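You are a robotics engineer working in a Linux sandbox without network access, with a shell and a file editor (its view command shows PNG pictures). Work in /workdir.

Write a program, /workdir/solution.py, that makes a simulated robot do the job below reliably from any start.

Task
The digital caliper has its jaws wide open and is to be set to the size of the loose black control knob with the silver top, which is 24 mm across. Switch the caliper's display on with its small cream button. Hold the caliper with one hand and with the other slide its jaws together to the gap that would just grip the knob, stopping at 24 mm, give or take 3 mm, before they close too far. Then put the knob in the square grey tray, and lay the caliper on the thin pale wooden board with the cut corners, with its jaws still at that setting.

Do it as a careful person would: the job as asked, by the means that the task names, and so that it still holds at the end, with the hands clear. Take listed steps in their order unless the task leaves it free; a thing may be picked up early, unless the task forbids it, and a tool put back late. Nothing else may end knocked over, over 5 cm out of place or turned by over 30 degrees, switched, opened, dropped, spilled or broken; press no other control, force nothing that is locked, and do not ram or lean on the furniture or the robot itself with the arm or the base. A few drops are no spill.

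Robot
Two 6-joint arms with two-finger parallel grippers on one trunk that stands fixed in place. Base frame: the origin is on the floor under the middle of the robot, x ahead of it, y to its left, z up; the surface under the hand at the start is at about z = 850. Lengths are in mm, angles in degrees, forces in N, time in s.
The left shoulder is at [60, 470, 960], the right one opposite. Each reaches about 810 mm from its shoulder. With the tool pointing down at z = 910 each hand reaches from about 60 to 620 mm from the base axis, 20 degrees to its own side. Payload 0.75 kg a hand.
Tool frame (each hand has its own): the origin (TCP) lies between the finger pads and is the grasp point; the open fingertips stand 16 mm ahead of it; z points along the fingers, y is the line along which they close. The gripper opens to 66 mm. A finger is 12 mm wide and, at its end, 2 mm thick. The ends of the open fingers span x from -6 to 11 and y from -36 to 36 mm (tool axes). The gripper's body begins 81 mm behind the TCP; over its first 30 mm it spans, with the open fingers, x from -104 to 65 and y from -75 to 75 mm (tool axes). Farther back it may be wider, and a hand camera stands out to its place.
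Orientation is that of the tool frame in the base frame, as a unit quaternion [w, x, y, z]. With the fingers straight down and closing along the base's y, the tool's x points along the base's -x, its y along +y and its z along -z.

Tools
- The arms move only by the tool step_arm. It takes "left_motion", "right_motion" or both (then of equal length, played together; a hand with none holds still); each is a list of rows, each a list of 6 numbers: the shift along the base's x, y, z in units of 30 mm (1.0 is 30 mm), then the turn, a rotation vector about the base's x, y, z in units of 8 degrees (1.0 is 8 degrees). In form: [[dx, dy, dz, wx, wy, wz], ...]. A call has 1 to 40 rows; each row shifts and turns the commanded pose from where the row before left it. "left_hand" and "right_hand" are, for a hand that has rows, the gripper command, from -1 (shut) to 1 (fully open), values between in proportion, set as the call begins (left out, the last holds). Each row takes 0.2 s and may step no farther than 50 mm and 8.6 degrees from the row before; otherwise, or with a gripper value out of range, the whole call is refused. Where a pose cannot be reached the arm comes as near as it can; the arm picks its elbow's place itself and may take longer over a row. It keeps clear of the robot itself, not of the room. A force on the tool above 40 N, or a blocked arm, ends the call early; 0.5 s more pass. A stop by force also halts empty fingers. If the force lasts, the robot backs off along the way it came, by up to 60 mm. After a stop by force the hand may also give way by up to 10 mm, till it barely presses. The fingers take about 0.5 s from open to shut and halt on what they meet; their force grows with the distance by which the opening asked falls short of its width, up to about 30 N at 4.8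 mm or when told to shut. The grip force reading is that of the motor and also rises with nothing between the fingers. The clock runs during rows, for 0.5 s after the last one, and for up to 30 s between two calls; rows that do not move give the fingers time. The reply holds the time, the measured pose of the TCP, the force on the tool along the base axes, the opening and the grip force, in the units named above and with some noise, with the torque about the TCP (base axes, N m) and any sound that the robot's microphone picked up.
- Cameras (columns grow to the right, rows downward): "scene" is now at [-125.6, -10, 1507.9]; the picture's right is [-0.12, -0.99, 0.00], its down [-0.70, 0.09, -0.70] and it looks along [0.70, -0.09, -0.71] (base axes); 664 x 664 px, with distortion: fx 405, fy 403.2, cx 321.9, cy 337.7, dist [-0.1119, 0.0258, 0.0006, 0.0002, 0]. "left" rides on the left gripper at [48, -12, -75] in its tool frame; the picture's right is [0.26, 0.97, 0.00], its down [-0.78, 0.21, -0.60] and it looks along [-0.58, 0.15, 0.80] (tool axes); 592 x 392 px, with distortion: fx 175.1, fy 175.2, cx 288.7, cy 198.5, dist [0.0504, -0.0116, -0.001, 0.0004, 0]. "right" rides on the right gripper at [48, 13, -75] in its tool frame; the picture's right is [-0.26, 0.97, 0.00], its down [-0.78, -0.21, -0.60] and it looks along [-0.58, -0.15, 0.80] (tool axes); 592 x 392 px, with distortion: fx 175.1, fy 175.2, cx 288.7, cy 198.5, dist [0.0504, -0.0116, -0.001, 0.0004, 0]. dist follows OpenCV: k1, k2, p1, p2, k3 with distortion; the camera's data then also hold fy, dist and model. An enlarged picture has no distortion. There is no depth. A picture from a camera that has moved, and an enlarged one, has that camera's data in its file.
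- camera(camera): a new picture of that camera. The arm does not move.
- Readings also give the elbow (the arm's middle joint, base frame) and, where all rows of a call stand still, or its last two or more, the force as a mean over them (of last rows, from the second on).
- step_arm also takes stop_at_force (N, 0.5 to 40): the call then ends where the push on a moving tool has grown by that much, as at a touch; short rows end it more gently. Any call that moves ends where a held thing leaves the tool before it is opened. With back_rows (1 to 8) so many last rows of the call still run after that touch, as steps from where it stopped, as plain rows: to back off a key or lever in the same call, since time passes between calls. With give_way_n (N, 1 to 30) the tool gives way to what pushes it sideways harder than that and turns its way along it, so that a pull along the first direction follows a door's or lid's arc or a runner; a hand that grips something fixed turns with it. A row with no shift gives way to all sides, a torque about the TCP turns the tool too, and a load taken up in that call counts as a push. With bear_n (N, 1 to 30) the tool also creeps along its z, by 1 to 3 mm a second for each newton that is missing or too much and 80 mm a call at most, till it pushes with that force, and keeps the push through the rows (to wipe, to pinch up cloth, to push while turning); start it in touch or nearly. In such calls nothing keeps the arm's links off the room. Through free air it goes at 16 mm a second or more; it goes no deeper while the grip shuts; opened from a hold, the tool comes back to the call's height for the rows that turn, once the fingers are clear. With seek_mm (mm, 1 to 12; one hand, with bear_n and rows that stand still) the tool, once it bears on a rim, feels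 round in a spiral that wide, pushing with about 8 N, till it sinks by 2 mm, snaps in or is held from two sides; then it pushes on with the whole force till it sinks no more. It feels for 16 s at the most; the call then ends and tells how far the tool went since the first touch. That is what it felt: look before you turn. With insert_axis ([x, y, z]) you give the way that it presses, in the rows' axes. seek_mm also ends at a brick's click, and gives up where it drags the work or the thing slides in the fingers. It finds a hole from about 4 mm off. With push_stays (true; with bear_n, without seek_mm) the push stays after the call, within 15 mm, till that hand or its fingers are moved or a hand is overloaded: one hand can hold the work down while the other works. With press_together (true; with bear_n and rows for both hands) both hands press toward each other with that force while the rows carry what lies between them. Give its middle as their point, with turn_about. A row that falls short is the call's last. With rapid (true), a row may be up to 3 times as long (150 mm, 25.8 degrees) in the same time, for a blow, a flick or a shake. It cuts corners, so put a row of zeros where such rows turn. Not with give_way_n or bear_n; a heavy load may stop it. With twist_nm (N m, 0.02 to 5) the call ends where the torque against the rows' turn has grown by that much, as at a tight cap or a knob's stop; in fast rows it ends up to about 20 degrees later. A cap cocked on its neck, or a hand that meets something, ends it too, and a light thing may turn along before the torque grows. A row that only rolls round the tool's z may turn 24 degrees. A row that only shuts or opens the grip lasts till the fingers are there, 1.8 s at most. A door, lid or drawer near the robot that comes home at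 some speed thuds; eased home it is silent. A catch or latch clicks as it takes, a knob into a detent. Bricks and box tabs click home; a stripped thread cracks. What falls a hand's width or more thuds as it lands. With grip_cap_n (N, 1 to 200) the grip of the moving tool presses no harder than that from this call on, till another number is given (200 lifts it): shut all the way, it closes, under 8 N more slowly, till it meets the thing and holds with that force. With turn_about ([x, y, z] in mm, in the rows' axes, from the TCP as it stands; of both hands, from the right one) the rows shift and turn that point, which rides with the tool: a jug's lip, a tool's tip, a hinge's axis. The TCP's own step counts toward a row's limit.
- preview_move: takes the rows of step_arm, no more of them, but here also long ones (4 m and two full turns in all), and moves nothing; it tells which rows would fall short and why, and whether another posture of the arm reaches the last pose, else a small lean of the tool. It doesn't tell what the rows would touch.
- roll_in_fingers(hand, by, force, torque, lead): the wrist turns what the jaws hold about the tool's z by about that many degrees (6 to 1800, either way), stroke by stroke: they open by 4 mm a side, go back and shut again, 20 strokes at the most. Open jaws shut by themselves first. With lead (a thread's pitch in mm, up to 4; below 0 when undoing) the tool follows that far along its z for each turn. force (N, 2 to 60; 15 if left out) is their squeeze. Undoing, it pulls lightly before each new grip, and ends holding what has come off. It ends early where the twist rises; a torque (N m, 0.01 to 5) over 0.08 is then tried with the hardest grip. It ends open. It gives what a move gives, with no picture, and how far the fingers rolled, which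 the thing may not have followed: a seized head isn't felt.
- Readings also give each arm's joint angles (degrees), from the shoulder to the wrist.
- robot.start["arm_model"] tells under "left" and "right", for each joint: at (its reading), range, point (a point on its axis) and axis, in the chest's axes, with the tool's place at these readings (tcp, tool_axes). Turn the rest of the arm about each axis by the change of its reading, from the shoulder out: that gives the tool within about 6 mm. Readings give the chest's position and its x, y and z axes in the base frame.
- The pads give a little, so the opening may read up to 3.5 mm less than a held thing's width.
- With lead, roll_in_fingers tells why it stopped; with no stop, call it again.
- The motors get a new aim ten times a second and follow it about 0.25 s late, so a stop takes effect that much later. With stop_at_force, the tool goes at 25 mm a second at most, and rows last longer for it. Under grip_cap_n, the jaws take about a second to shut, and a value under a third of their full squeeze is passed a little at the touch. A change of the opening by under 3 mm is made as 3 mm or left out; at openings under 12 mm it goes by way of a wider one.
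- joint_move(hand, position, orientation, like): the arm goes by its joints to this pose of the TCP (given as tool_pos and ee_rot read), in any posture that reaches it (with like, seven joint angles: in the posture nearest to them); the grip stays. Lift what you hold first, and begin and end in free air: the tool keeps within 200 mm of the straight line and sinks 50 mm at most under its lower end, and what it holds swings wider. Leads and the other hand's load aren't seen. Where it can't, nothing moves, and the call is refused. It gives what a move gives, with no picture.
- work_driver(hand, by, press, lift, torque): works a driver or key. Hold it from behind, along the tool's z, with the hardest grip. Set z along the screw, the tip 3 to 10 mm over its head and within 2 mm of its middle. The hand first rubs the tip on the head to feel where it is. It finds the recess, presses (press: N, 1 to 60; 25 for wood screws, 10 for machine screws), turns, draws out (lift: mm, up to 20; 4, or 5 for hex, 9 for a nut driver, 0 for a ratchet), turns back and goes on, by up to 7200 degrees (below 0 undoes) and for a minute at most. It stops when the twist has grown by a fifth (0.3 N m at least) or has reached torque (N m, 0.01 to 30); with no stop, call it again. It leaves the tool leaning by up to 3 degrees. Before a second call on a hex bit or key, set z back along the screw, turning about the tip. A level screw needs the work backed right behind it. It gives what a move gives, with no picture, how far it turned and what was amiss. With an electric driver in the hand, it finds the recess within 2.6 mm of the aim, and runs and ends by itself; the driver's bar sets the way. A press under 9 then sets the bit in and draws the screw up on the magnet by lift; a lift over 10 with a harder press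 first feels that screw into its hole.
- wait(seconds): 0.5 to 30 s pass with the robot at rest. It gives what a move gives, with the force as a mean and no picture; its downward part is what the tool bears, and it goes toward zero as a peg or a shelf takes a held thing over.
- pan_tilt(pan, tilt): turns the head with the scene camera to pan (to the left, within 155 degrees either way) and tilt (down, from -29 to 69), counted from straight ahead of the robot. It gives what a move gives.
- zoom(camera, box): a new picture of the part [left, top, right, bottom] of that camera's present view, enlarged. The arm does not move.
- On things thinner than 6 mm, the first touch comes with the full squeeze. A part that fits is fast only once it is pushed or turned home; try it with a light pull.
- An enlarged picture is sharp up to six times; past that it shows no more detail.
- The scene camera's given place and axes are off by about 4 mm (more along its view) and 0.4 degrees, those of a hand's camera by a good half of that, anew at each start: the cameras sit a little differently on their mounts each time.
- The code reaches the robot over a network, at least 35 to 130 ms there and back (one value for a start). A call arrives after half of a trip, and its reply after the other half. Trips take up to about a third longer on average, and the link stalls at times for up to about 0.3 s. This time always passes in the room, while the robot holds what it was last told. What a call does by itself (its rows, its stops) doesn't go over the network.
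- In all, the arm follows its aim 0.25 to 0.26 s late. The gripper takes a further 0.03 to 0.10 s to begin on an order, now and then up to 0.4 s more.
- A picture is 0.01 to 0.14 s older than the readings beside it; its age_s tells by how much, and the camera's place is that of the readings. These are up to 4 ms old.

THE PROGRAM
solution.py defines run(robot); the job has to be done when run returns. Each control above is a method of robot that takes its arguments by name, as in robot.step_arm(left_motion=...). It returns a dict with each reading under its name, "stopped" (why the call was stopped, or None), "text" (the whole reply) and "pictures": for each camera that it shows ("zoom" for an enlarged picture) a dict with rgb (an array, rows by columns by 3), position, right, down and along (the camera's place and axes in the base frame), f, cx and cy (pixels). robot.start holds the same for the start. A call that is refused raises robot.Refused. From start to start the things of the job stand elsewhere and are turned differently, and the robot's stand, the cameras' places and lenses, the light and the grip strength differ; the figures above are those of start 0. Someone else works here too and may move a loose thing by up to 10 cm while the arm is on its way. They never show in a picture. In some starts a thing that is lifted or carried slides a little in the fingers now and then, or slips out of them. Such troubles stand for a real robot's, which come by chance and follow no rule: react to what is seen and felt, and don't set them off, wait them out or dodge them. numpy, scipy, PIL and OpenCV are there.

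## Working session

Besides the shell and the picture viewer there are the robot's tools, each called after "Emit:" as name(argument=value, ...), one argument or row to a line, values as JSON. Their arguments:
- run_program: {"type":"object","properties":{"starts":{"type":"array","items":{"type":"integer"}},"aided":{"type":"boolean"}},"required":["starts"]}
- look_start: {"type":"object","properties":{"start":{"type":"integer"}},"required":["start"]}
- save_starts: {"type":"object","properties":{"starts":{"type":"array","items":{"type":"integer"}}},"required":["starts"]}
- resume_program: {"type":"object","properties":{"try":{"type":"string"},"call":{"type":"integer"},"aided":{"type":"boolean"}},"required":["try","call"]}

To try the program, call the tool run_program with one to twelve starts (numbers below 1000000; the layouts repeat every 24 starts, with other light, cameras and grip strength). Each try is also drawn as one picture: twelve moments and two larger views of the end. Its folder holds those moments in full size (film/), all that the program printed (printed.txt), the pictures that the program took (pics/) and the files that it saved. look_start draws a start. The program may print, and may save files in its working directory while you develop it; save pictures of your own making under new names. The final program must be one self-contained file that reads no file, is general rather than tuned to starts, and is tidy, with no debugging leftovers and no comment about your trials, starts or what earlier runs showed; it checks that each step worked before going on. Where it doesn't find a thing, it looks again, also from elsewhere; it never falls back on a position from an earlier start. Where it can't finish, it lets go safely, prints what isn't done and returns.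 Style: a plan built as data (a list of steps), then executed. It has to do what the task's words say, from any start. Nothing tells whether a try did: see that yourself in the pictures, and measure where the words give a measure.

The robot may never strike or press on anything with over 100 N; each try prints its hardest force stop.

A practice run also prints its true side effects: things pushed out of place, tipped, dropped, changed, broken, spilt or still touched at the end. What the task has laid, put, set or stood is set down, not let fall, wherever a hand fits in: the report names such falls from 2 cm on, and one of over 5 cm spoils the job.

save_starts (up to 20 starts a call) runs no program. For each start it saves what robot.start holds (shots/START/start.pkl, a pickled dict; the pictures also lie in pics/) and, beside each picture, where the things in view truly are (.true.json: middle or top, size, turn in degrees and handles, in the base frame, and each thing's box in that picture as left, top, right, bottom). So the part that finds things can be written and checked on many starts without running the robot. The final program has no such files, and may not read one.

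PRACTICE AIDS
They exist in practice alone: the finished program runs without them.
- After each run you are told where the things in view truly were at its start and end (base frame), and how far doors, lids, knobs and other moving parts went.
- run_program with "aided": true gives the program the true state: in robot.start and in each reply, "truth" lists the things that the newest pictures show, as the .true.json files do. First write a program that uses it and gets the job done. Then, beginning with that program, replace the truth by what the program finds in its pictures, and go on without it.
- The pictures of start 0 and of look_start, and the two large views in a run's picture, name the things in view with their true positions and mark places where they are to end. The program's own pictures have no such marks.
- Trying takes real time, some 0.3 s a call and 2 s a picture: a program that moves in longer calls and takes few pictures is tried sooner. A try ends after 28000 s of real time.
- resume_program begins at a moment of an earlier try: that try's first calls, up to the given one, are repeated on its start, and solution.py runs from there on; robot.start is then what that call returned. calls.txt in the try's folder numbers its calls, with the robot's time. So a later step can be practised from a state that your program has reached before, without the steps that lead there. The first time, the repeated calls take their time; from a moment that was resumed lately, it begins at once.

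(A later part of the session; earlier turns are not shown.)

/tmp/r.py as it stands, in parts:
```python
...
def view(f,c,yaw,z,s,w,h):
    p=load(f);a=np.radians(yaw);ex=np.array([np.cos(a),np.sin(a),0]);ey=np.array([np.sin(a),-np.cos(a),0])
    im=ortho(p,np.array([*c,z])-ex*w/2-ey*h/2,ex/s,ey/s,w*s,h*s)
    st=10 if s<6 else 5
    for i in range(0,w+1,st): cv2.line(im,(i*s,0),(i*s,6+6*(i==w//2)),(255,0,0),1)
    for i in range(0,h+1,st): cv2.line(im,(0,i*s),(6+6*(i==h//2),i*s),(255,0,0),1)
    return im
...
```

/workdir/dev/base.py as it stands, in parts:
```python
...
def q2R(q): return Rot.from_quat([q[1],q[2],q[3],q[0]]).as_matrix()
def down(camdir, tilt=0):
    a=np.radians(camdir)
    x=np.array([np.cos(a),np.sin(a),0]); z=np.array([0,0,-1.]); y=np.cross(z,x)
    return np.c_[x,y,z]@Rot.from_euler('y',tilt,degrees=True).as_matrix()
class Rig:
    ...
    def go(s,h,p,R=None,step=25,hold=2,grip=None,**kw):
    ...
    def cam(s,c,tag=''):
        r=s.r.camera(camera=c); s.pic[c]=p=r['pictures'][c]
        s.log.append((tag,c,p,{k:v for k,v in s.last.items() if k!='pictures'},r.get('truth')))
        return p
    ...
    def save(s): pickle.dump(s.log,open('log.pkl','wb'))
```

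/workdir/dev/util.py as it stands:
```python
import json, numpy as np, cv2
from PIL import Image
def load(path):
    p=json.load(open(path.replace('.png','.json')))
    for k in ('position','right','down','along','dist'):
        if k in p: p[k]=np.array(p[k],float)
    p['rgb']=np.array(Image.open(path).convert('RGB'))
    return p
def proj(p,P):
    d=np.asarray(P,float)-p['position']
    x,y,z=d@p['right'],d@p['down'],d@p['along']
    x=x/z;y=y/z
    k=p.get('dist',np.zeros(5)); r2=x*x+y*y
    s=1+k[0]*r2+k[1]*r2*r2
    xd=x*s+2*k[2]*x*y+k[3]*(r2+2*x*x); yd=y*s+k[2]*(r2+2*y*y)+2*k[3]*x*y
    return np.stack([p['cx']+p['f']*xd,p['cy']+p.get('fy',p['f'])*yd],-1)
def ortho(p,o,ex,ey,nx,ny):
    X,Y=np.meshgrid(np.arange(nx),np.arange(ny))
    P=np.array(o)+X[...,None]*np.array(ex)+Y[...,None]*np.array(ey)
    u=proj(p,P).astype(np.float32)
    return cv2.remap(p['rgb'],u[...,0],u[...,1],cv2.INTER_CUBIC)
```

View /tmp/a.png

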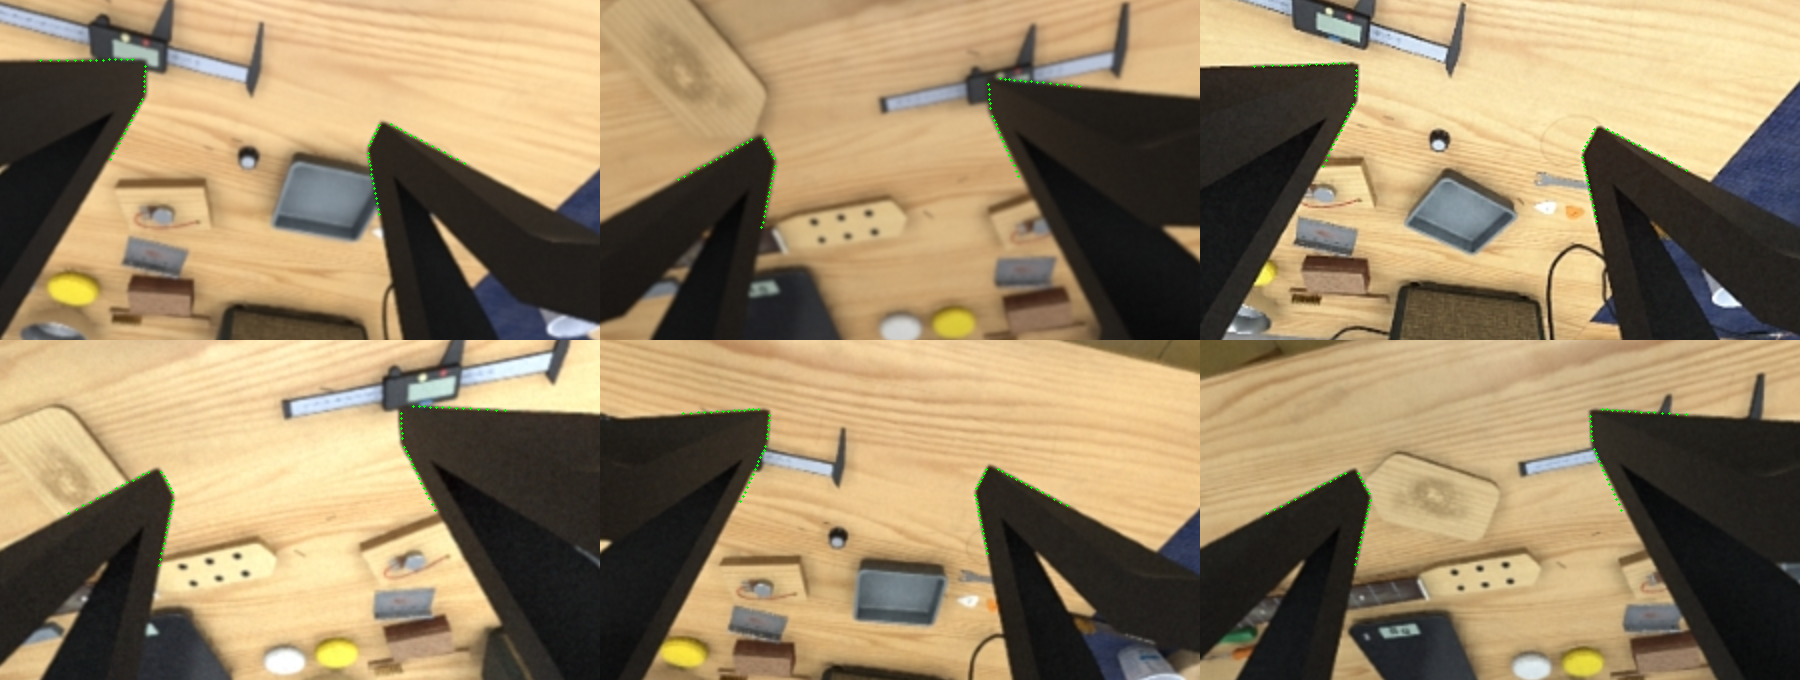

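View /tmp/b.png

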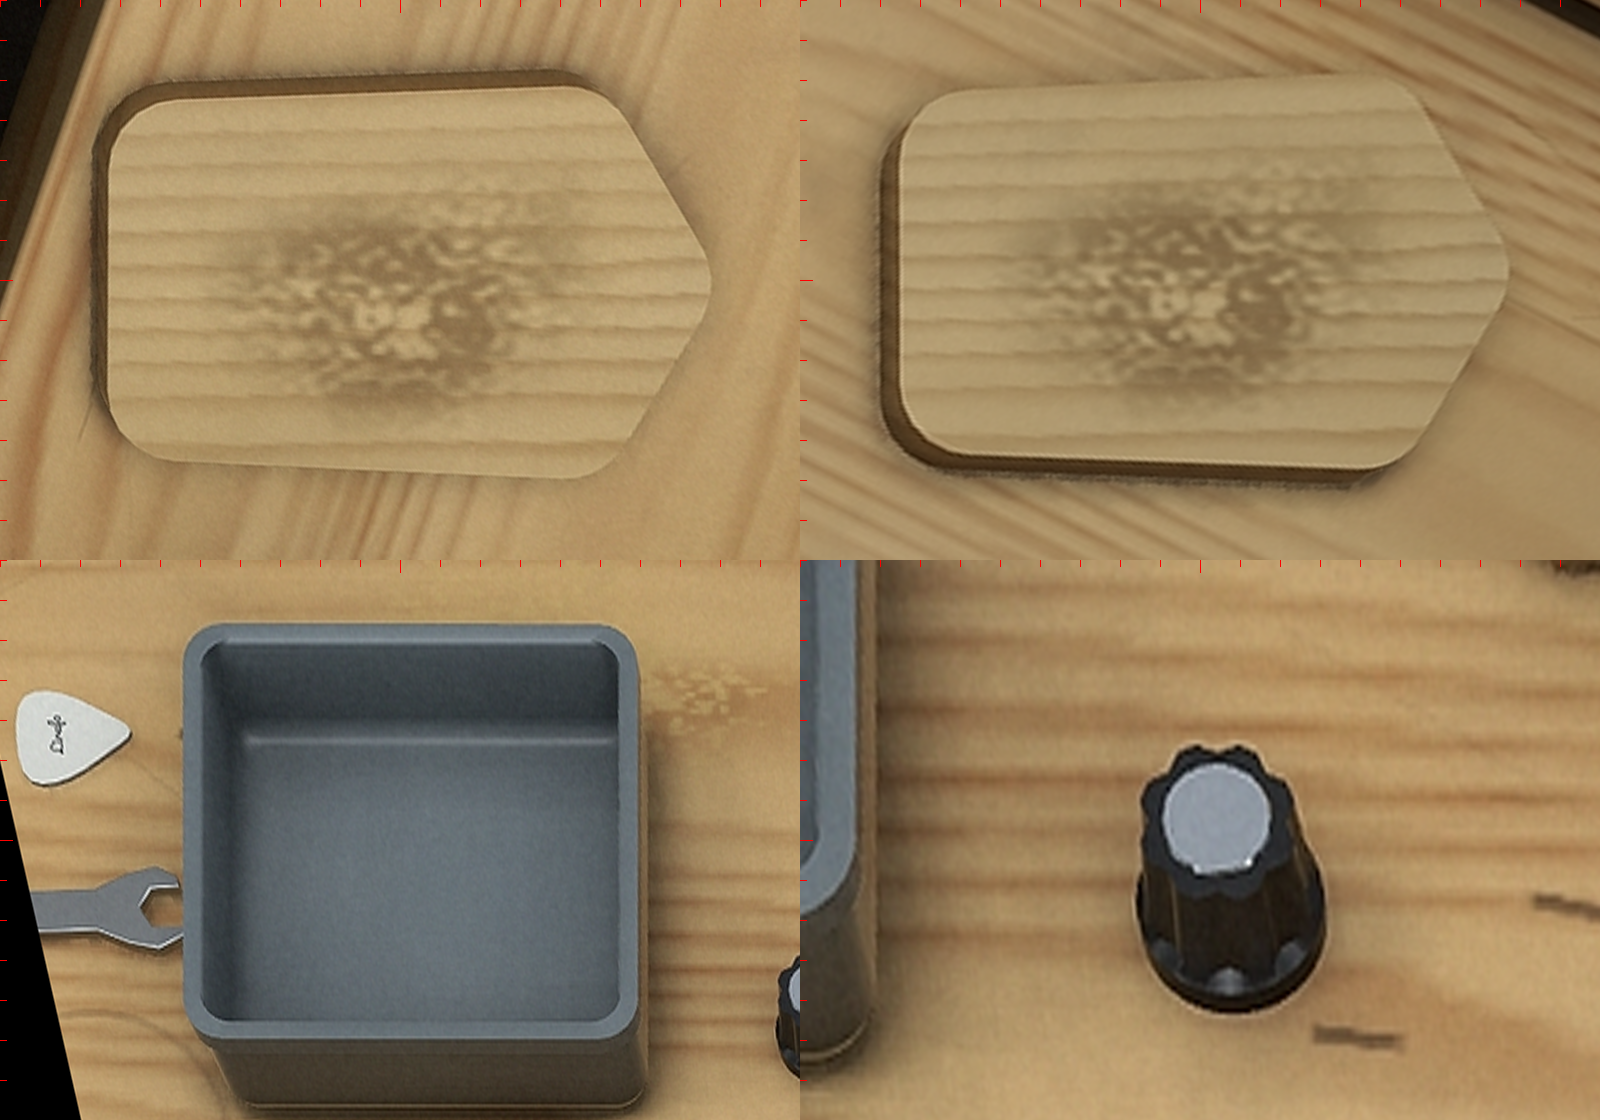

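```bash
cd /workdir && mkdir -p src && cat > src/a_geometry.py <<'E'
"""Switch a digital caliper on, set it to the size of a knob, and put both away.

The head camera finds the things on the bench. Each hand then fits a model of the thing to
its own camera's picture, which tells where its fingertips truly are, and closes in on that.
Lengths are in mm and angles in degrees; a pose is a 4 x 4 matrix in the base frame.
"""
from dataclasses import dataclass
from functools import cached_property
from itertools import product

import cv2
import numpy as np
from scipy.spatial.transform import Rotation

BENCH_Z = 850.0
TARGET_GAP = 24.0


class Retry(Exception):
    """A step did not come off and is to be begun again."""


# ---------------------------------------------------------------- geometry

def make_pose(position=(0, 0, 0), turn=(0, 0, 0)):
    """The pose at a position, turned by a rotation vector."""
    pose = np.eye(4)
    pose[:3, :3] = Rotation.from_rotvec(turn, degrees=True).as_matrix()
    pose[:3, 3] = position
    return pose


def flat_pose(xy, yaw, height=0.0):
    """The pose of a thing that lies level at a height over the bench."""
    return make_pose((xy[0], xy[1], BENCH_Z + height), (0, 0, yaw))


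def carried(pose, points):
    """Points of a frame, in the frame that its pose is given in."""
    return np.asarray(points, float) @ pose[:3, :3].T + pose[:3, 3]


def yaw_of(pose):
    return float(np.degrees(np.arctan2(pose[1, 0], pose[0, 0])))


def wrapped(angle):
    return (angle + 180.0) % 360.0 - 180.0


def ramp(value, low, high):
    return np.clip((value - low) / (high - low), 0.0, 1.0)


def box(x0, x1, y0, y1):
    return np.array([(x0, y0), (x1, y0), (x1, y1), (x0, y1)], float)


def disc(x, y, radius, corners=16):
    angles = np.arange(corners) * 2 * np.pi / corners
    return np.c_[x + radius * np.cos(angles), y + radius * np.sin(angles)]


E
cat > src/b_vision.py <<'E'
# ---------------------------------------------------------------- pictures

class View:
    """A picture with its camera, and how far each pixel looks like wood, grey or black."""

    def __init__(self, picture):
        self.rgb = picture["rgb"].astype(np.float32)
        self.eye = np.asarray(picture["position"], float)
        self.axes = np.array([picture["right"], picture["down"], picture["along"]], float)
        self.focal = np.array([picture["f"], picture.get("fy", picture["f"])])
        self.middle = np.array([picture["cx"], picture["cy"]])
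        self.distortion = picture.get("dist", np.zeros(5))
        self.size = np.array(self.rgb.shape[1::-1])

    def project(self, points):
        """The pixels of points; those out of the lens's field fall far outside the picture."""
        local = (np.asarray(points, float) - self.eye) @ self.axes.T
        depth = np.maximum(local[..., 2], 1.0)
        x, y = local[..., 0] / depth, local[..., 1] / depth
        k1, k2, p1, p2, _ = self.distortion
        r2 = np.minimum(x * x + y * y, 4.5)
        gain = 1 + k1 * r2 + k2 * r2 * r2
        bent = np.stack([x * gain + 2 * p1 * x * y + p2 * (r2 + 2 * x * x),
                         y * gain + p1 * (r2 + 2 * y * y) + 2 * p2 * x * y], -1)
        return self.middle + self.focal * bent

    def shows(self, pixels, border=2):
        return np.all((pixels > border) & (pixels < self.size - 1 - border), axis=-1)

    def sample(self, layer, pixels):
        """A layer's values at a table of pixels, 0 outside the picture."""
        pixels = np.clip(pixels, -1e4, 1e4).astype(np.float32)
        return cv2.remap(self.layers[layer], pixels[..., 0], pixels[..., 1], cv2.INTER_LINEAR)

    @cached_property
    def layers(self):
        """Brightness and kinds of surface, all judged against the bench's wood."""
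        rgb = cv2.GaussianBlur(self.rgb, (0, 0), 0.6)
        light = rgb @ np.float32([0.4, 0.4, 0.2])
        warmth = np.log((rgb[..., 0] + 10) / (rgb[..., 2] + 10))
        bench = (warmth > 0.25) & (light > np.percentile(light, 60))
        if bench.sum() < 100:
            bench = light >= np.percentile(light, 90)
        light = light / max(np.median(light[bench]), 1.0)
        warm = ramp(warmth - np.median(warmth[bench]), -0.42, -0.22)
        wood = warm * ramp(light, 0.28, 0.42)
        grey = (1 - warm) * ramp(light, 0.36, 0.56)
        layers = dict(light=light, tone=np.log(light + 0.05), wood=wood, grey=grey,
                      black=1 - wood - grey)
        return {name: layer.astype(np.float32) for name, layer in layers.items()}


@dataclass
class Pattern:
    """How a thing looks from above: named solids (name, outline, bottom, top) in painting
    order, and a rating made from the mean of a layer over each of them."""
    height: float
    solids: list
    rate: callable
    yaws: np.ndarray


def paint(pattern, yaw, lean, step):
    """Masks of the pattern's parts, as seen from a camera that stands off by lean per mm up."""
    size = int(max(np.hypot(*outline.T).max() + np.hypot(*lean) * abs(pattern.height - bottom)
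                   for _, outline, bottom, _ in pattern.solids) / step) + 2
    turn = make_pose(turn=(0, 0, yaw))[:2, :2]
    masks = {}
    for name, outline, bottom, top in pattern.solids:
        corners = np.vstack([outline @ turn.T + lean * (pattern.height - z)
                             for z in (bottom, top)])
        fine = np.zeros((8 * size + 4,) * 2, np.uint8)
        hull = cv2.convexHull(np.round((corners / step + size) * 4 + 1.5).astype(np.int32))
        cv2.fillConvexPoly(fine, hull, 1)
        cover = cv2.resize(fine.astype(np.float32), None, fx=0.25, fy=0.25,
                           interpolation=cv2.INTER_AREA)
        for other in masks:
            masks[other] *= 1 - cover
        masks[name] = masks.get(name, 0) + cover
    return {name: mask / max(mask.sum(), 1e-6) for name, mask in masks.items()}


def search(view, pattern, centre, reach, step, yaws=None, count=1):
    """The best places of a pattern within reach of centre, each as (rating, xy, yaw)."""
    z = BENCH_Z + pattern.height
    lean = (view.eye[:2] - centre) / (view.eye[2] - z)
    rim = int(max(np.hypot(*solid[1].T).max() for solid in pattern.solids) / step) + 2
    nx, ny = (np.broadcast_to(reach, 2) / step).astype(int) + rim
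    x, y = np.meshgrid(centre[0] + step * np.arange(-nx, nx + 1),
                       centre[1] + step * np.arange(-ny, ny + 1))
    pixels = view.project(np.dstack([x, y, np.full_like(x, z)]))
    plan = {name: view.sample(name, pixels) for name in view.layers}
    yaws = pattern.yaws if yaws is None else yaws
    inner = np.s_[rim:-rim, rim:-rim]
    best, best_yaw = np.zeros(x[inner].shape), np.zeros(x[inner].shape)
    for yaw in yaws:
        masks = paint(pattern, yaw, lean, step)
        rating = pattern.rate(
            lambda part, layer: cv2.filter2D(plan[layer], -1, masks[part])[inner])
        best_yaw[rating > best] = yaw
        best = np.maximum(best, rating)
    places = []
    for _ in range(count):
        at = np.unravel_index(best.argmax(), best.shape)
        xy = np.array([x[inner][at], y[inner][at]])
        places.append((float(best[at]), xy, float(best_yaw[at])))
        best[np.hypot(x[inner] - xy[0], y[inner] - xy[1]) < rim * step] = 0
    return places


@dataclass
class Fit:
    """A model's pose as a camera sees it, and how well the picture bears that out."""
    pose: np.ndarray
    gap: float
    matched: int
    support: float
    gap_doubt: float


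def match_edges(view, points, tangents, reach):
    """For each point of an edge the nearest step from dark on its left to bright on its right:
    the point's pixel, the edge's normal, the step's distance along it, a weight, and whether
    the point lies in the open, that is in the picture and not behind something black."""
    pixels = view.project(points)
    along = view.project(points + 0.1 * tangents) - pixels
    normals = along[:, ::-1] * (-1, 1) / (np.linalg.norm(along, axis=1, keepdims=True) + 1e-9)
    offsets = np.arange(-reach - 1, reach + 1.1, 0.5)
    probes = pixels[:, None] + offsets[:, None] * normals[:, None]
    light = view.sample("light", probes)
    slope = np.gradient(light, 0.5, axis=1) * view.shows(probes)
    peak = (slope * np.exp(-0.5 * (offsets / reach) ** 2))[:, 1:-1].argmax(axis=1) + 1
    before, top, after = (slope[np.arange(len(peak)), peak + k] for k in (-1, 0, 1))
    vertex = 0.5 * (before - after) / np.minimum(before - 2 * top + after, -1e-9)
    weights = ramp(top, 0.02, 0.06) * (top >= before) * (top >= after)
    in_the_open = view.shows(pixels) & (light[:, np.abs(offsets) <= 3].max(axis=1) > 0.35)
    return pixels, normals, offsets[peak] + 0.5 * np.clip(vertex, -1, 1), weights, in_the_open


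def fit_edges(view, model, pose, gap, pivot, spread, reaches):
    """Shift and turn a model until its edges lie on those of the picture.

    model(eye, gap) gives the visible edge points, their tangents and how far each moves along
    x with the gap. spread is the doubt in (shift, turn about pivot, gap) before the fit, and
    reaches are the distances in pixels at which edges are sought, from coarse to fine."""
    to_pivot, from_pivot = make_pose(pivot), make_pose(-np.asarray(pivot, float))
    stiffness = np.diag(1.0 / np.repeat(spread, (3, 3, 1)) ** 2)

    def posed(change):
        return pose @ to_pivot @ make_pose(change[:3], change[3:6]) @ from_pivot

    change = np.zeros(7)
    for reach in np.repeat(reaches, 2):
        now = posed(change)
        points, tangents, slides = model(carried(np.linalg.inv(now), view.eye), gap + change[6])
        pixels, normals, offsets, weights, in_the_open = match_edges(
            view, carried(now, points), tangents @ now[:3, :3].T, reach)
        columns = []
        for nudge in 0.01 * np.eye(7):
            moved = carried(posed(change + nudge), points + np.outer(slides, (nudge[6], 0, 0)))
            columns.append(((view.project(moved) - pixels) * normals).sum(axis=1) / 0.01)
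        jacobian, update, scale = np.array(columns).T, np.zeros(7), reach / 4
        for _ in range(5):
            misses = offsets - jacobian @ update
            trust = weights / (1 + (misses / scale) ** 2) ** 2 / (2 * scale) ** 2
            normal = jacobian.T @ (jacobian * trust[:, None]) + stiffness
            update = np.linalg.solve(normal, jacobian.T @ (trust * offsets) - stiffness @ change)
        change += update
    matched = int(((weights > 0.3) & (np.abs(misses) < 0.4 * reaches[-1]) & in_the_open).sum())
    return Fit(posed(change), gap + change[6], matched, matched / max(in_the_open.sum(), 1),
               float(np.sqrt(np.linalg.inv(normal)[6, 6])))


E
cat > src/c_things.py <<'E'
# ---------------------------------------------------------------- the things

# The caliper's frame: the origin lies under the middle of the beam at the fixed jaw's face,
# x runs to the tail and the jaws point along -y. The slider's frame lies the gap further on.
FIXED_JAW = np.array([(0, 12), (-8, 22), (-10, -8), (-4, -47), (0, -47), (0, -11)], float)
MOVING_JAW = np.array([(0, -17), (0, -47), (4, -47), (15.5, -17)], float)
SCALE = box(1.9, 212.8, -6.6, 6.6)
TAIL_CAP = box(214.4, 220.6, -8.8, 8.8)
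CASE = box(1.5, 62.5, -14, 14)
DISPLAY = box(7.8, 43.8, -6, 8)
BEAM_TOP, CASE_TOP = 3.8, 13.0
CREAM_BUTTON = np.array([33.8, -10.2, 14.0])
CALIPER_MIDDLE = np.array([105.0, -12.5, 0.0])

BOARD_HALF = np.array([(76, 0), (75, 6), (55, 41), (50, 47), (42, 49.5), (-62, 45.5),
                       (-71, 41), (-75, 33)])
BOARD_OUTLINE = np.vstack([BOARD_HALF, BOARD_HALF[::-1] * (1, -1)])
BOARD_TOP, KNOB_TOP, TRAY_TOP, TRAY_FLOOR = 8.0, 14.0, 25.0, 4.0
TRAY_RIM = box(-56, 56, -51, 51)

SLIDER = Pattern(
    CASE_TOP,
    [("around", box(-14, 78, -54, 22), 0, 0),
     ("case", box(-14, 78, -8, 8), 0, BEAM_TOP),
     ("scale", box(-14, 78, -6, 6), BEAM_TOP, BEAM_TOP),
     ("jaw", MOVING_JAW, 0, BEAM_TOP),
     ("case", CASE, 0, CASE_TOP),
     ("display", DISPLAY, CASE_TOP, CASE_TOP)],
    lambda mean: (mean("around", "wood") * mean("case", "black") * mean("jaw", "black")
                  * mean("scale", "grey") * mean("display", "grey")) ** 0.5,
    np.arange(0, 360, 8))
BEAM = Pattern(
    BEAM_TOP,
    [("around", box(-22, 0, -47, 20), 0, 0),
     ("around", box(214, 232, -12, 12), 0, 0),
     ("ends", FIXED_JAW, 0, BEAM_TOP),
     ("ends", TAIL_CAP, 0, BEAM_TOP),
     ("scale", SCALE, BEAM_TOP, BEAM_TOP)],
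    lambda mean: mean("around", "wood") * mean("ends", "black") * mean("scale", "grey"),
    np.arange(0, 360, 3))
KNOB = Pattern(
    KNOB_TOP,
    [("around", disc(0, 0, 18), 0, KNOB_TOP),
     ("body", disc(0, 0, 12), 0, 3),
     ("body", disc(0, 0, 9.5), 0, KNOB_TOP),
     ("top", disc(0, 0, 6.7), KNOB_TOP, KNOB_TOP)],
    lambda mean: (ramp(mean("top", "tone") - mean("body", "tone"), 0.2, 1.3)
                  * ramp(mean("around", "tone") - mean("body", "tone"), 0.2, 1.0)
                  * mean("body", "black") * mean("top", "grey")),
    np.zeros(1))
TRAY = Pattern(
    TRAY_TOP,
    [("around", TRAY_RIM * 1.2, 0, TRAY_TOP),
     ("wall", TRAY_RIM, 0, TRAY_TOP),
     ("inside", TRAY_RIM, TRAY_TOP, TRAY_TOP)],
    lambda mean: (mean("around", "wood") * (1 - mean("inside", "wood")) ** 2
                  * ramp(mean("inside", "light"), 0.25, 0.4)),
    np.arange(0, 180, 10))
BOARD = Pattern(
    BOARD_TOP,
    [("side", BOARD_OUTLINE, 0, BOARD_TOP),
     ("face", BOARD_OUTLINE, BOARD_TOP, BOARD_TOP),
     ("figure", disc(0, -3, 23) * (1.5, 1), BOARD_TOP, BOARD_TOP)],
    lambda mean: (ramp(mean("face", "tone") - mean("figure", "tone"), 0.0, 0.12)
                  * ramp(mean("face", "tone") - mean("side", "tone"), 0.05, 0.7)
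                  * mean("face", "wood") ** 4 * mean("figure", "wood") ** 4),
    np.arange(0, 360, 6))


def edge_table(chain, top, bottom=None, slides=0, closed=False, spacing=2.5):
    """Rows (x, y, tangent x, tangent y, top, bottom, slides) along an anticlockwise outline:
    that of a black solid, or with no bottom that of a bright patch on black."""
    chain = np.asarray(chain, float)
    if bottom is None:
        chain, bottom = chain[::-1], top
    rows = []
    for start, end in zip(chain, np.roll(chain, -1, axis=0) if closed else chain[1:]):
        length = np.linalg.norm(end - start)
        count = max(1, int(length / spacing))
        rows += [(*(start + (end - start) * (k + 0.5) / count), *((end - start) / length),
                  top, bottom, slides) for k in range(count)]
    return np.array(rows)


def outline_from(table, eye, gap):
    """The table's edges as seen from eye: a wall that faces the eye ends at its foot."""
    xy = table[:, :2] + np.outer(table[:, 6], (gap, 0))
    faces_eye = ((eye[:2] - xy) * table[:, [3, 2]] * (1, -1)).sum(axis=1) > 0
    points = np.c_[xy, np.where(faces_eye, table[:, 5], table[:, 4])]
    return points, np.c_[table[:, 2:4], np.zeros(len(table))], table[:, 6]


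CALIPER_EDGES = np.vstack([
    edge_table(SCALE, BEAM_TOP, closed=True),
    edge_table([(4, -7.8), (210, -7.8)], BEAM_TOP, 0, spacing=5),
    edge_table([(210, 7.8), (4, 7.8)], BEAM_TOP, 0, spacing=5),
    edge_table(FIXED_JAW, 3.4, 0),
    edge_table(TAIL_CAP, 5.5, 0),
    edge_table(MOVING_JAW, 3.4, 0, slides=1),
    edge_table(DISPLAY, CASE_TOP, slides=1, closed=True, spacing=2),
    edge_table(disc(*CREAM_BUTTON[:2], 3.15, 12), 13.7, slides=1, closed=True)])
KNOB_EDGES = np.vstack([
    edge_table(disc(0, 0, 6.8, 32), KNOB_TOP, closed=True),
    edge_table(disc(0, 0, 11.9, 32), 2.5, 0, closed=True)])


def passes_through(points, eye, low, high):
    """Whether the sight line from each point to the eye runs through a box."""
    sight = eye - points + 1e-9
    near, far = np.sort([(low - points) / sight, (high - points) / sight], axis=0)
    return np.maximum(near.max(axis=1), 0) < far.min(axis=1)


def caliper_model(eye, gap):
    points, tangents, slides = outline_from(CALIPER_EDGES, eye, gap)
    seen = ~passes_through(points, eye, (gap, -15, -1), (gap + 64, 15, CASE_TOP - 0.5))
    return points[seen], tangents[seen], slides[seen]


def knob_model(eye, gap):
    points, tangents, slides = outline_from(KNOB_EDGES, eye, gap)
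    seen = ~passes_through(points, eye, (-8, -8, 0), (8, 8, KNOB_TOP - 0.5))
    return points[seen], tangents[seen], slides[seen]


def finger_model(width):
    """The model of both fingertips' outlines in the tool frame, at an opening."""
    outline = np.array([(14.15, 12.5, -10), (8.7, 1.9, 16), (8.7, 0, 16), (-1, 0, 16),
                        (-6, 0, -10)]) + (0, width / 2, 0)
    points, tangents = [], []
    for side, (corner, count) in product((1, -1), ((0, 14), (2, 6), (3, 14))):
        start, end = outline[corner:corner + 2] * (1, side, 1)
        points += list(np.linspace(start, end, count + 2)[1:-1])
        tangents += [side * (end - start) / np.linalg.norm(end - start)] * count
    return lambda eye, gap: (np.array(points), np.array(tangents), np.zeros(len(points)))


E
cat > dev/lib.py <<'E'
import glob,sys,json,pickle,time
sys.path.insert(0,'/workdir/dev')
from util import load
from PIL import Image
for _f in sorted(glob.glob('/workdir/src/[a-y]_*.py')): exec(compile(open(_f).read(),_f,'exec'),globals())
def truth(s):
    T={}
    for c in ['scene','left','right']:
        for t in json.load(open(f'/workdir/shots/{s%24}/pics/000_{c}.true.json'))['things']:
            if 'centre' in t: T.setdefault(t['name'],t)
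    return T
def draw(view,model,fit,sc=1):
    im=cv2.resize(view.rgb.astype(np.uint8),None,fx=sc,fy=sc,interpolation=cv2.INTER_CUBIC)
    P,Tn,_=model(carried(np.linalg.inv(fit.pose),view.eye),fit.gap)
    px,n,o,w,op=match_edges(view,carried(fit.pose,P),Tn@fit.pose[:3,:3].T,2)
    for a,oo,ww,p in zip(px,o,w,op):
        if abs(a).max()<3000: cv2.circle(im,tuple(int(v) for v in ((a+.5)*sc-.5).round()),1,(0,255,0) if abs(oo)<.8 and ww>.3 and p else (255,0,255) if p else (0,128,255),-1)
    return im
def tile(ims,cols,out):
    h=max(i.shape[0] for i in ims);w=max(i.shape[1] for i in ims);rows=(len(ims)+cols-1)//cols
    m=np.zeros((h*rows,w*cols,3),np.uint8)
    for k,i in enumerate(ims): m[k//cols*h:][:i.shape[0],k%cols*w:k%cols*w+i.shape[1]]=i
    Image.fromarray(m).save(out)
E
cat > /tmp/t.py <<'E'
exec(open('/workdir/dev/lib.py').read())
for s in range(12):
    v=View(load(f'runs/006_start{s}/pics/003_scene.png'));T=truth(s)
    out=[]
    for name,pat,step in(('caliper slider',SLIDER,2.5),('spare control knob',KNOB,1.5),('grey tray',TRAY,4),('maple cover blank',BOARD,3)):
        t=time.time();r=search(v,pat,np.array([430.,-30]),(270,440),step,count=2);t=time.time()-t
        xy=r[0][1]
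        if pat is SLIDER: xy=carried(flat_pose(xy,r[0][2]),(32,0,0))[:2]
        ty=T['digital caliper' if pat is SLIDER else name]['yaw']
        out.append(f"{r[0][0]:.2f}/{r[1][0]:.2f} d{(xy-T[name]['centre'][:2]).round().astype(int)} y{wrapped(r[0][2]-ty):.0f} {t:.1f}s")
    print(s,' | '.join(out))
E
python3 /tmp/t.py
```

```text
0 nan/nan d[-167 -450] y90 1.1s | 0.19/0.12 d[ 2 -2] y90 0.1s | 0.91/0.37 d[ 2 -2] y-180 0.1s | 0.48/0.40 d[4 1] y-1 1.3s
1 nan/nan d[-150 -455] y95 1.1s | 0.09/0.09 d[-109  -88] y-19 0.1s | 0.87/0.37 d[-10   2] y-177 0.1s | 0.50/0.36 d[ -92 -112] y-4 1.2s
2 nan/nan d[-217 -450] y90 1.1s | 0.12/0.05 d[ -90 -102] y90 0.1s | 0.88/0.39 d[ 2 -3] y3 0.1s | 0.34/0.21 d[2 5] y1 1.3s
3 nan/nan d[-161 -425] y99 1.2s | 0.11/0.07 d[-84 -78] y90 0.1s | 0.89/0.34 d[11 -1] y175 0.1s | 0.80/0.41 d[16  5] y-155 1.3s
4 nan/nan d[-217 -450] y90 1.2s | 0.14/0.09 d[ -94 -106] y90 0.1s | 0.91/0.37 d[-6 -6] y2 0.1s | 0.29/0.27 d[ 2 -2] y3 1.3s
5 nan/nan d[-167 -500] y90 1.2s | 0.21/0.14 d[ 8 -8] y90 0.1s | 0.90/0.39 d[ 9 -5] y3 0.1s | 0.67/0.39 d[-77 -28] y-100 1.4s
6 nan/nan d[-167 -555] y-1 1.2s | 0.05/0.05 d[-53 -53] y-152 0.1s | 0.86/0.39 d[4 1] y5 0.1s | 0.66/0.37 d[-131  338] y-169 1.3s
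7 nan/nan d[-217 -454] y100 1.2s | 0.09/0.05 d[-82 -78] y32 0.1s | 0.86/0.41 d[13  2] y5 0.1s | 0.37/0.22 d[-25   7] y104 1.3s
8 nan/nan d[-159 -516] y80 1.2s | 0.10/0.09 d[-106  -70] y-48 0.1s | 0.87/0.39 d[ 4 10] y176 0.1s | 0.55/0.33 d[-13   1] y0 1.3s
9 nan/nan d[-217 -450] y90 1.2s | 0.10/0.07 d[ -86 -108] y-116 0.1s | 0.89/0.40 d[4 5] y-178 0.1s | 0.37/0.33 d[-36  74] y111 1.3s
10 nan/nan d[-167 -500] y90 1.2s | 0.13/0.09 d[-89 -98] y90 0.1s | 0.87/0.40 d[7 6] y-6 0.1s | 0.41/0.35 d[ -70 -267] y-8 1.3s
11 nan/nan d[-216 -459] y109 1.2s | 0.16/0.13 d[0 2] y-115 0.1s | 0.89/0.38 d[-4  0] y2 0.1s | 0.41/0.28 d[3 3] y-3 1.2s/workdir/src/c_things.py:29: RuntimeWarning: invalid value encountered in sqrt
  lambda mean: (mean("around", "wood") * mean("case", "black") * mean("jaw", "black")
```

```bash
cd /workdir && cat > /tmp/t.py <<'E'
exec(open('/workdir/dev/lib.py').read())
ims=[]
for s in (1,4,7):
    v=View(load(f'runs/006_start{s}/pics/003_scene.png'))
    x,y=np.meshgrid(np.arange(700,160,-1.6),np.arange(410,-470,-1.6),indexing='ij')
    px=v.project(np.dstack([x,y,np.full_like(x,858)]))
    L={k:v.sample(k,px) for k in v.layers}
    ims.append((np.dstack([L['wood'],L['grey'],L['black']*.5])*255).astype(np.uint8))
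    ims.append(np.dstack([np.clip(L['tone']*300+200,0,255).astype(np.uint8)]*3))
    p=px.astype(np.float32);rgb=cv2.remap(v.rgb,p[...,0],p[...,1],cv2.INTER_LINEAR)
    w=np.log((rgb[...,0]+10)/(rgb[...,1]+10));w=cv2.GaussianBlur(w,(0,0),1.5)
    ims.append(np.dstack([np.clip((w-np.median(w))*1200+128,0,255).astype(np.uint8)]*3))
tile(ims,3,'/tmp/a.png')
E
python3 /tmp/t.py
```

```text
(no output)
```

View /tmp/a.png

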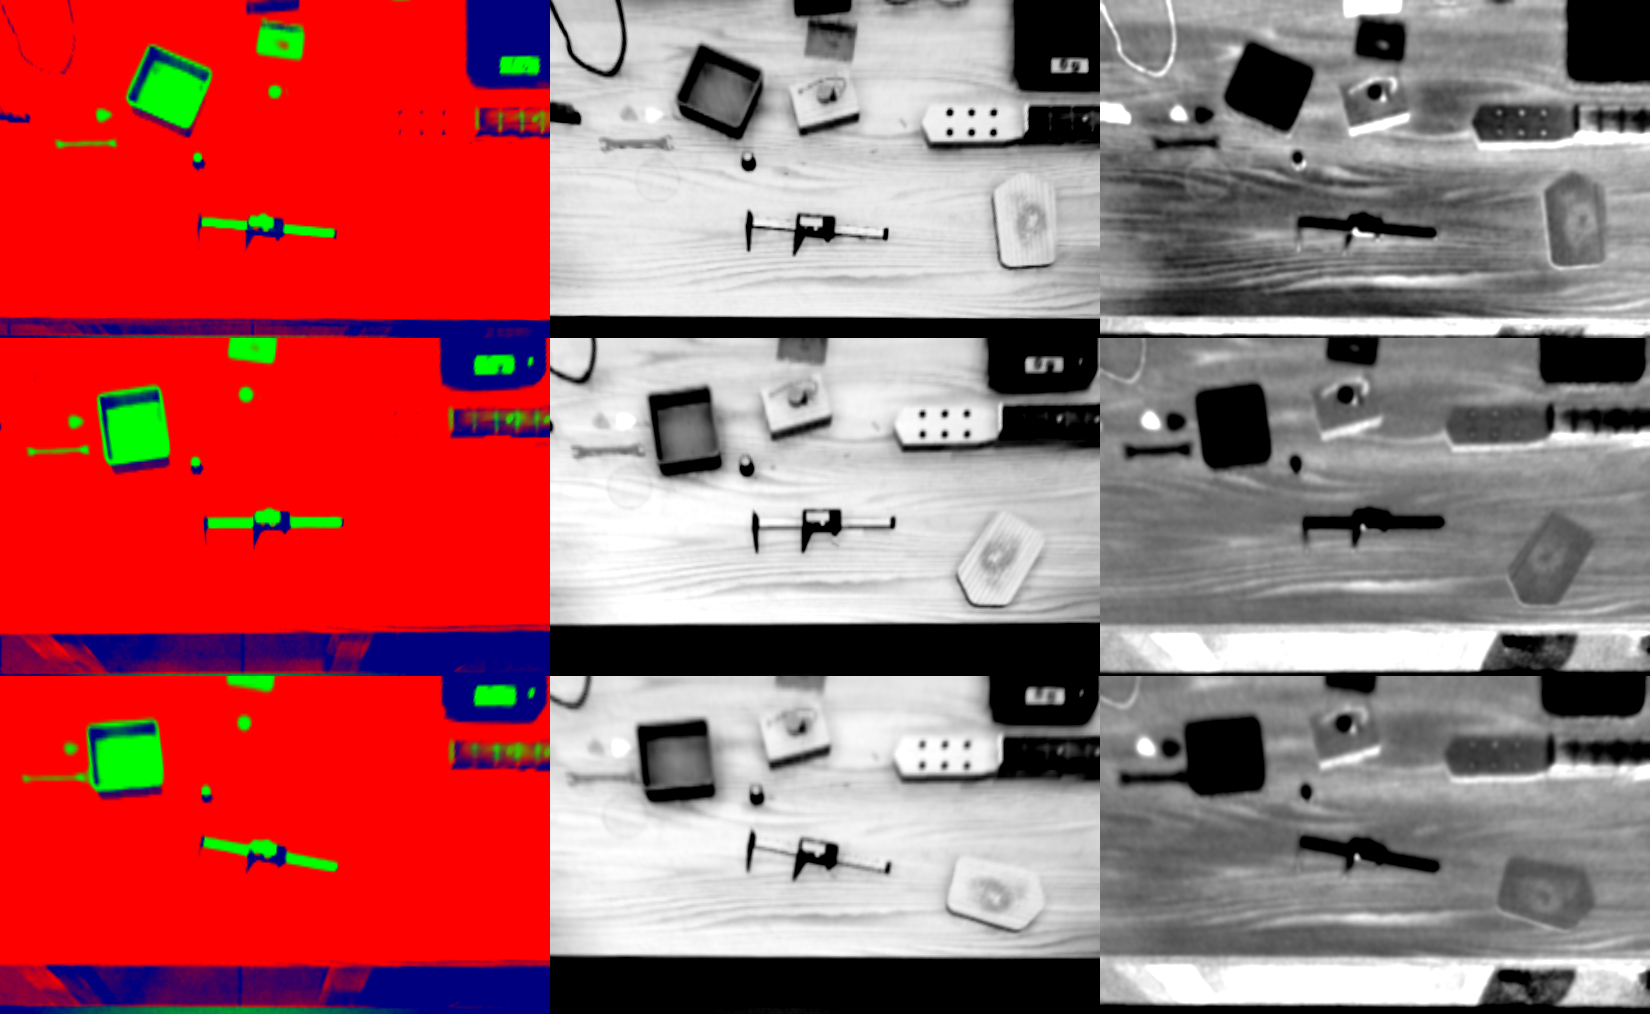

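```bash
cd /workdir && python3 - <<'E'
t=open('src/b_vision.py').read()
t=t.replace('''        layers = dict(light=light, tone=np.log(light + 0.05), wood=wood, grey=grey,
                      black=1 - wood - grey)
''','''        tone = np.log(light + 0.05)
        redness = np.log((rgb[..., 0] + 10) / (rgb[..., 1] + 10))
        layers = dict(light=light, tone=tone, tone_squared=tone ** 2, wood=wood, grey=grey,
                      black=1 - wood - grey, redness=np.clip(redness - np.median(redness[bench]),
                                                             -0.06, 0.06))
''')
t=t.replace('''        rating = pattern.rate(
            lambda part, layer: cv2.filter2D(plan[layer], -1, masks[part])[inner])
''','''        rating = pattern.rate(
            cache(lambda part, layer: cv2.filter2D(plan[layer], -1, masks[part])[inner]))
''')
open('src/b_vision.py','w').write(t)
t=open('src/a_geometry.py').read()
t=t.replace("import cached_property","import cache, cached_property")
open('src/a_geometry.py','w').write(t)
t=open('src/c_things.py').read()
a=t.index('SLIDER = Pattern(');b=t.index('def edge_table')
t=t[:a]+'''
def brighter(mean, part, other, full):
    """How clearly one part is brighter than another, from 0 to nearly 1."""
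    return np.tanh(np.maximum(mean(part, "tone") - mean(other, "tone"), 0) / full)


def rate_slider(mean):
    return (brighter(mean, "display", "case", 0.6) * brighter(mean, "around", "case", 0.8)
            * brighter(mean, "around", "jaw", 0.6) * mean("around", "wood")
            * mean("scale", "grey") * mean("display", "grey"))


def rate_beam(mean):
    return brighter(mean, "around", "ends", 1.0) * mean("around", "wood") * mean("scale", "grey")


def rate_knob_on_any_ground(mean):
    return (brighter(mean, "top", "body", 0.6) * brighter(mean, "around", "body", 0.7)
            * mean("top", "grey"))


def rate_knob(mean):
    return rate_knob_on_any_ground(mean) * mean("around", "wood") ** 4


def rate_tray(mean):
    return (mean("around", "wood") * (1 - mean("inside", "wood")) ** 2
            * ramp(mean("inside", "light"), 0.25, 0.4))


def rate_board(mean):
    unevenness = mean("face", "tone_squared") - mean("face", "tone") ** 2
    paleness = mean("around", "redness") - mean("face", "redness")
    return (brighter(mean, "face", "figure", 0.08) * brighter(mean, "face", "side", 0.4)
            * ramp(paleness, -0.02, 0.05) * ramp(unevenness, 0.025, 0.003)
            * mean("face", "wood") ** 4 * mean("figure", "wood") ** 4)


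SLIDER = Pattern(CASE_TOP, rate_slider, np.arange(0, 360, 8), [
    ("around", box(-14, 78, -54, 22), 0, 0),
    ("beam", box(-14, 78, -8, 8), 0, BEAM_TOP),
    ("scale", box(-14, 78, -6, 6), BEAM_TOP, BEAM_TOP),
    ("jaw", MOVING_JAW, 0, BEAM_TOP),
    ("case", CASE, 0, CASE_TOP),
    ("display", DISPLAY, CASE_TOP, CASE_TOP)])
BEAM = Pattern(BEAM_TOP, rate_beam, np.arange(0, 360, 3), [
    ("around", box(-22, 0, -47, 20), 0, 0),
    ("around", box(214, 232, -12, 12), 0, 0),
    ("ends", FIXED_JAW, 0, BEAM_TOP),
    ("ends", TAIL_CAP, 0, BEAM_TOP),
    ("scale", SCALE, BEAM_TOP, BEAM_TOP)])
KNOB = Pattern(KNOB_TOP, rate_knob, np.zeros(1), [
    ("around", disc(0, 0, 19), 0, KNOB_TOP),
    ("body", disc(0, 0, 12), 0, 3),
    ("body", disc(0, 0, 9.5), 0, KNOB_TOP),
    ("top", disc(0, 0, 6.7), KNOB_TOP, KNOB_TOP)])
TRAY = Pattern(TRAY_TOP, rate_tray, np.arange(0, 180, 10), [
    ("around", TRAY_RIM * 1.2, 0, TRAY_TOP),
    ("wall", TRAY_RIM, 0, TRAY_TOP),
    ("inside", TRAY_RIM, TRAY_TOP, TRAY_TOP)])
BOARD = Pattern(BOARD_TOP, rate_board, np.arange(0, 360, 6), [
    ("around", BOARD_OUTLINE * (1.2, 1.3), 0, BOARD_TOP),
    ("side", BOARD_OUTLINE, 0, BOARD_TOP),
    ("face", BOARD_OUTLINE * 0.98, BOARD_TOP, BOARD_TOP),
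    ("figure", disc(0, -3, 23) * (1.5, 1), BOARD_TOP, BOARD_TOP)])


'''+t[b:]
open('src/c_things.py','w').write(t)
t=open('src/b_vision.py').read()
t=t.replace('''    """How a thing looks from above: named solids (name, outline, bottom, top) in painting
    order, and a rating made from the mean of a layer over each of them."""
    height: float
    solids: list
    rate: callable
    yaws: np.ndarray
''','''    """How a thing looks from above: solids (part, outline, bottom, top) in painting order,
    and a rating made from the means of a view's layers over those parts."""
    height: float
    rate: callable
    yaws: np.ndarray
    solids: list
''')
open('src/b_vision.py','w').write(t)
E
cat > /tmp/t.py <<'E'
exec(open('/workdir/dev/lib.py').read())
import os
for s in range(12):
    v=View(load(f'runs/006_start{s}/pics/003_scene.png'));T=truth(s)
    out=[]
    for name,pat,step,z,zs in(('caliper slider',SLIDER,2.5,4,1.5),('spare control knob',KNOB,1.5,6,1),('grey tray',TRAY,4,6,2),('maple cover blank',BOARD,3,5,2)):
        t=time.time();r=sorted(sum([search(v,pat,np.array([430.,y]),(270,150),step,count=2) for y in(-330,-30,270)],[]),key=lambda p:-p[0]);t=time.time()-t
        def rep(r):
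            xy=r[0][1];o=[q for q in r if np.linalg.norm(q[1]-xy)>40]
            if pat is SLIDER: xy=carried(flat_pose(xy,r[0][2]),(32,0,0))[:2]
            ty=T['digital caliper' if pat is SLIDER else name]['yaw']
            return f"{r[0][0]:.2f}/{o[0][0] if o else 0:.2f} {np.linalg.norm(xy-T[name]['centre'][:2]):.0f}mm"+(f" y{wrapped(r[0][2]-ty):.0f}" if pat in(SLIDER,BOARD) else '')
        f=f'runs/006_start{s}/pics/00{z}_zoom.png';zz=''
        if os.path.exists(f): zz=' Z '+rep(search(View(load(f)),pat,r[0][1],110,zs,count=2))
        out.append(rep(r)+zz)
    print(s,' | '.join(out))
E
time python3 /tmp/t.py
```

```text
0 0.43/0.06 5mm y2 Z 0.54/0.00 5mm y2 | 0.64/0.07 4mm Z 0.82/0.04 4mm | 0.92/0.37 3mm Z 0.95/0.16 3mm | 0.49/0.23 4mm y-1 Z 0.59/0.02 2mm y-1
1 0.43/0.06 1mm y-1 Z 0.61/0.00 3mm y-1 | 0.51/0.06 4mm | 0.87/0.37 6mm | 0.43/0.28 7mm y2 Z 0.47/0.08 8mm y2
2 0.43/0.06 5mm y2 Z 0.59/0.00 3mm y2 | 0.43/0.06 2mm Z 0.83/0.04 2mm | 0.87/0.40 2mm Z 0.93/0.09 2mm | 0.38/0.20 3mm y1 Z 0.65/0.05 4mm y1
3 0.42/0.08 14mm y3 Z 0.52/0.01 13mm y3 | 0.50/0.04 12mm Z 0.83/0.04 12mm | 0.89/0.34 11mm Z 0.92/0.08 13mm | 0.52/0.23 10mm y1 Z 0.56/0.03 10mm y1
4 0.45/0.06 4mm y2 Z 0.64/0.00 4mm y2 | 0.52/0.05 5mm Z 0.82/0.04 5mm | 0.91/0.37 6mm Z 0.96/0.17 6mm | 0.34/0.20 3mm y3 Z 0.52/0.04 4mm y3
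5 0.48/0.08 12mm y2 Z 0.59/0.00 12mm y2 | 0.63/0.07 10mm Z 0.81/0.04 11mm | 0.92/0.39 10mm Z 0.93/0.16 10mm | 0.43/0.27 12mm y2 Z 0.47/0.01 13mm y-4
6 0.36/0.06 4mm y-1 Z 0.64/0.01 3mm y-1 | 0.43/0.13 4mm Z 0.84/0.03 3mm | 0.88/0.40 6mm Z 0.89/0.13 5mm | 0.37/0.21 1mm y-1 Z 0.58/0.04 3mm y-1
7 0.40/0.07 11mm y-4 Z 0.58/0.00 10mm y-4 | 0.40/0.03 12mm Z 0.83/0.03 11mm | 0.88/0.41 13mm Z 0.89/0.10 13mm | 0.31/0.20 8mm y2 Z 0.51/0.04 6mm y2
8 0.45/0.07 10mm y0 Z 0.63/0.00 9mm y0 | 0.52/0.04 11mm Z 0.82/0.02 9mm | 0.90/0.40 11mm Z 0.91/0.16 11mm | 0.35/0.22 4mm y0 Z 0.57/0.04 4mm y0
9 0.41/0.06 7mm y2 Z 0.57/0.00 6mm y2 | 0.47/0.05 7mm | 0.88/0.40 10mm | 0.39/0.29 6mm y-3 Z 0.49/0.06 6mm y-3
10 0.43/0.07 8mm y2 Z 0.57/0.00 6mm y2 | 0.51/0.05 9mm Z 0.82/0.04 6mm | 0.89/0.40 9mm Z 0.92/0.13 9mm | 0.30/0.23 2mm y-2 Z 0.49/0.05 0mm y-2
11 0.46/0.07 3mm y-3 Z 0.57/0.00 2mm y-3 | 0.55/0.06 2mm Z 0.86/0.03 1mm | 0.90/0.39 6mm Z 0.97/0.11 3mm | 0.41/0.25 4mm y-3 Z 0.55/0.02 3mm y3
real	1m32.055s
user	1m31.720s
sys	0m0.227s
```

```bash
cd /workdir && cat src/a_*.py src/b_*.py src/c_*.py dev/base.py > solution.py; cat >> solution.py <<'E'
def look(g,h,C,delta,tag):
    p=g.cam(h,tag);v=View(p)
    f=fit_edges(v,caliper_model,C,70,(100,0,5),(6,3,.01),(10,7,5,3,2))
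    rd=np.eye(4);rd[:3,:3]=q2R(g.last[h+'_ee_rot']);rd[:3,3]=g.last[h+'_tool_pos']
    true=C@np.linalg.inv(f.pose)@rd@make_pose(delta)
    off=true[:3,3]-rd[:3,3]
    print('  look',tag,'off',off.round(1),Rot.from_matrix(true[:3,:3]@rd[:3,:3].T).as_rotvec(degrees=True).round(1),'tip',carried(true,(3.8,0,16)).round(1),f.matched,round(f.support,2))
    return off,true
def fingers(g,h):
    v=View(g.cam(h,'fing'));rd=np.eye(4);rd[:3,:3]=q2R(g.last[h+'_ee_rot']);rd[:3,3]=g.last[h+'_tool_pos']
    f=fit_edges(v,finger_model(g.last[h+'_width']),rd,0,(0,0,16),(3,.1,.01),(14,10,6,4,2))
    d=(np.linalg.inv(rd)@f.pose)[:3,3];print('fingers',h,d.round(1),f.matched,f.support);return d
def step(g,h,d,hold=2,**kw):
    r=g.r.step_arm(**{h+'_motion':[list(np.array(d)/30)+[0,0,0]]*kw.pop('n',1)+[[0]*6]*hold},**kw)
    dd=np.array(r[h+'_tool_pos'])-g.last[h+'_tool_pos'];dt=r['clock']-g.last['clock'];g.last=r
    print(' step',d,'->',dd.round(1),'z',r[h+'_tool_pos'][2],'F',r.get(h+'_mean force',r[h+'_force']),round(dt,1),r['stopped'] or '')
    return r
def run(robot):
    g=Rig(robot)
    C=flat_pose((0,0),-90);C[:2,3]=np.array([347.4,-24])-(C[:3,:3]@CALIPER_MIDDLE)[:2]
    g.go('left',[300,400,1060],down(180))
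    g.go('right',[360,-20,920],down(220,-15))
    d=fingers(g,'right');look(g,'right',C,d,'a')
    for ax in range(3):
        for sg,n in((1,4),(-1,6),(1,4)):
            for _ in range(n): step(g,'right',[2*sg*(k==ax) for k in range(3)])
            look(g,'right',C,d,f'{ax}{sg}')
    g.last=robot.wait(seconds=3);print(g.last['right_tool_pos'])
    step(g,'right',[-7,0,0],n=10)
    step(g,'right',[0,0,-10],n=4)
    look(g,'right',C,d,'low')
    r=step(g,'right',[0,0,-2],n=25,hold=0,stop_at_force=4);print(r['text'][:100])
    look(g,'right',C,d,'touch')
    for _ in range(4): step(g,'right',[0,0,-3])
    look(g,'right',C,d,'press')
    for _ in range(9): step(g,'right',[0,0,3])
    look(g,'right',C,d,'up')
    g.save()
E
```

```text
(no output)
```

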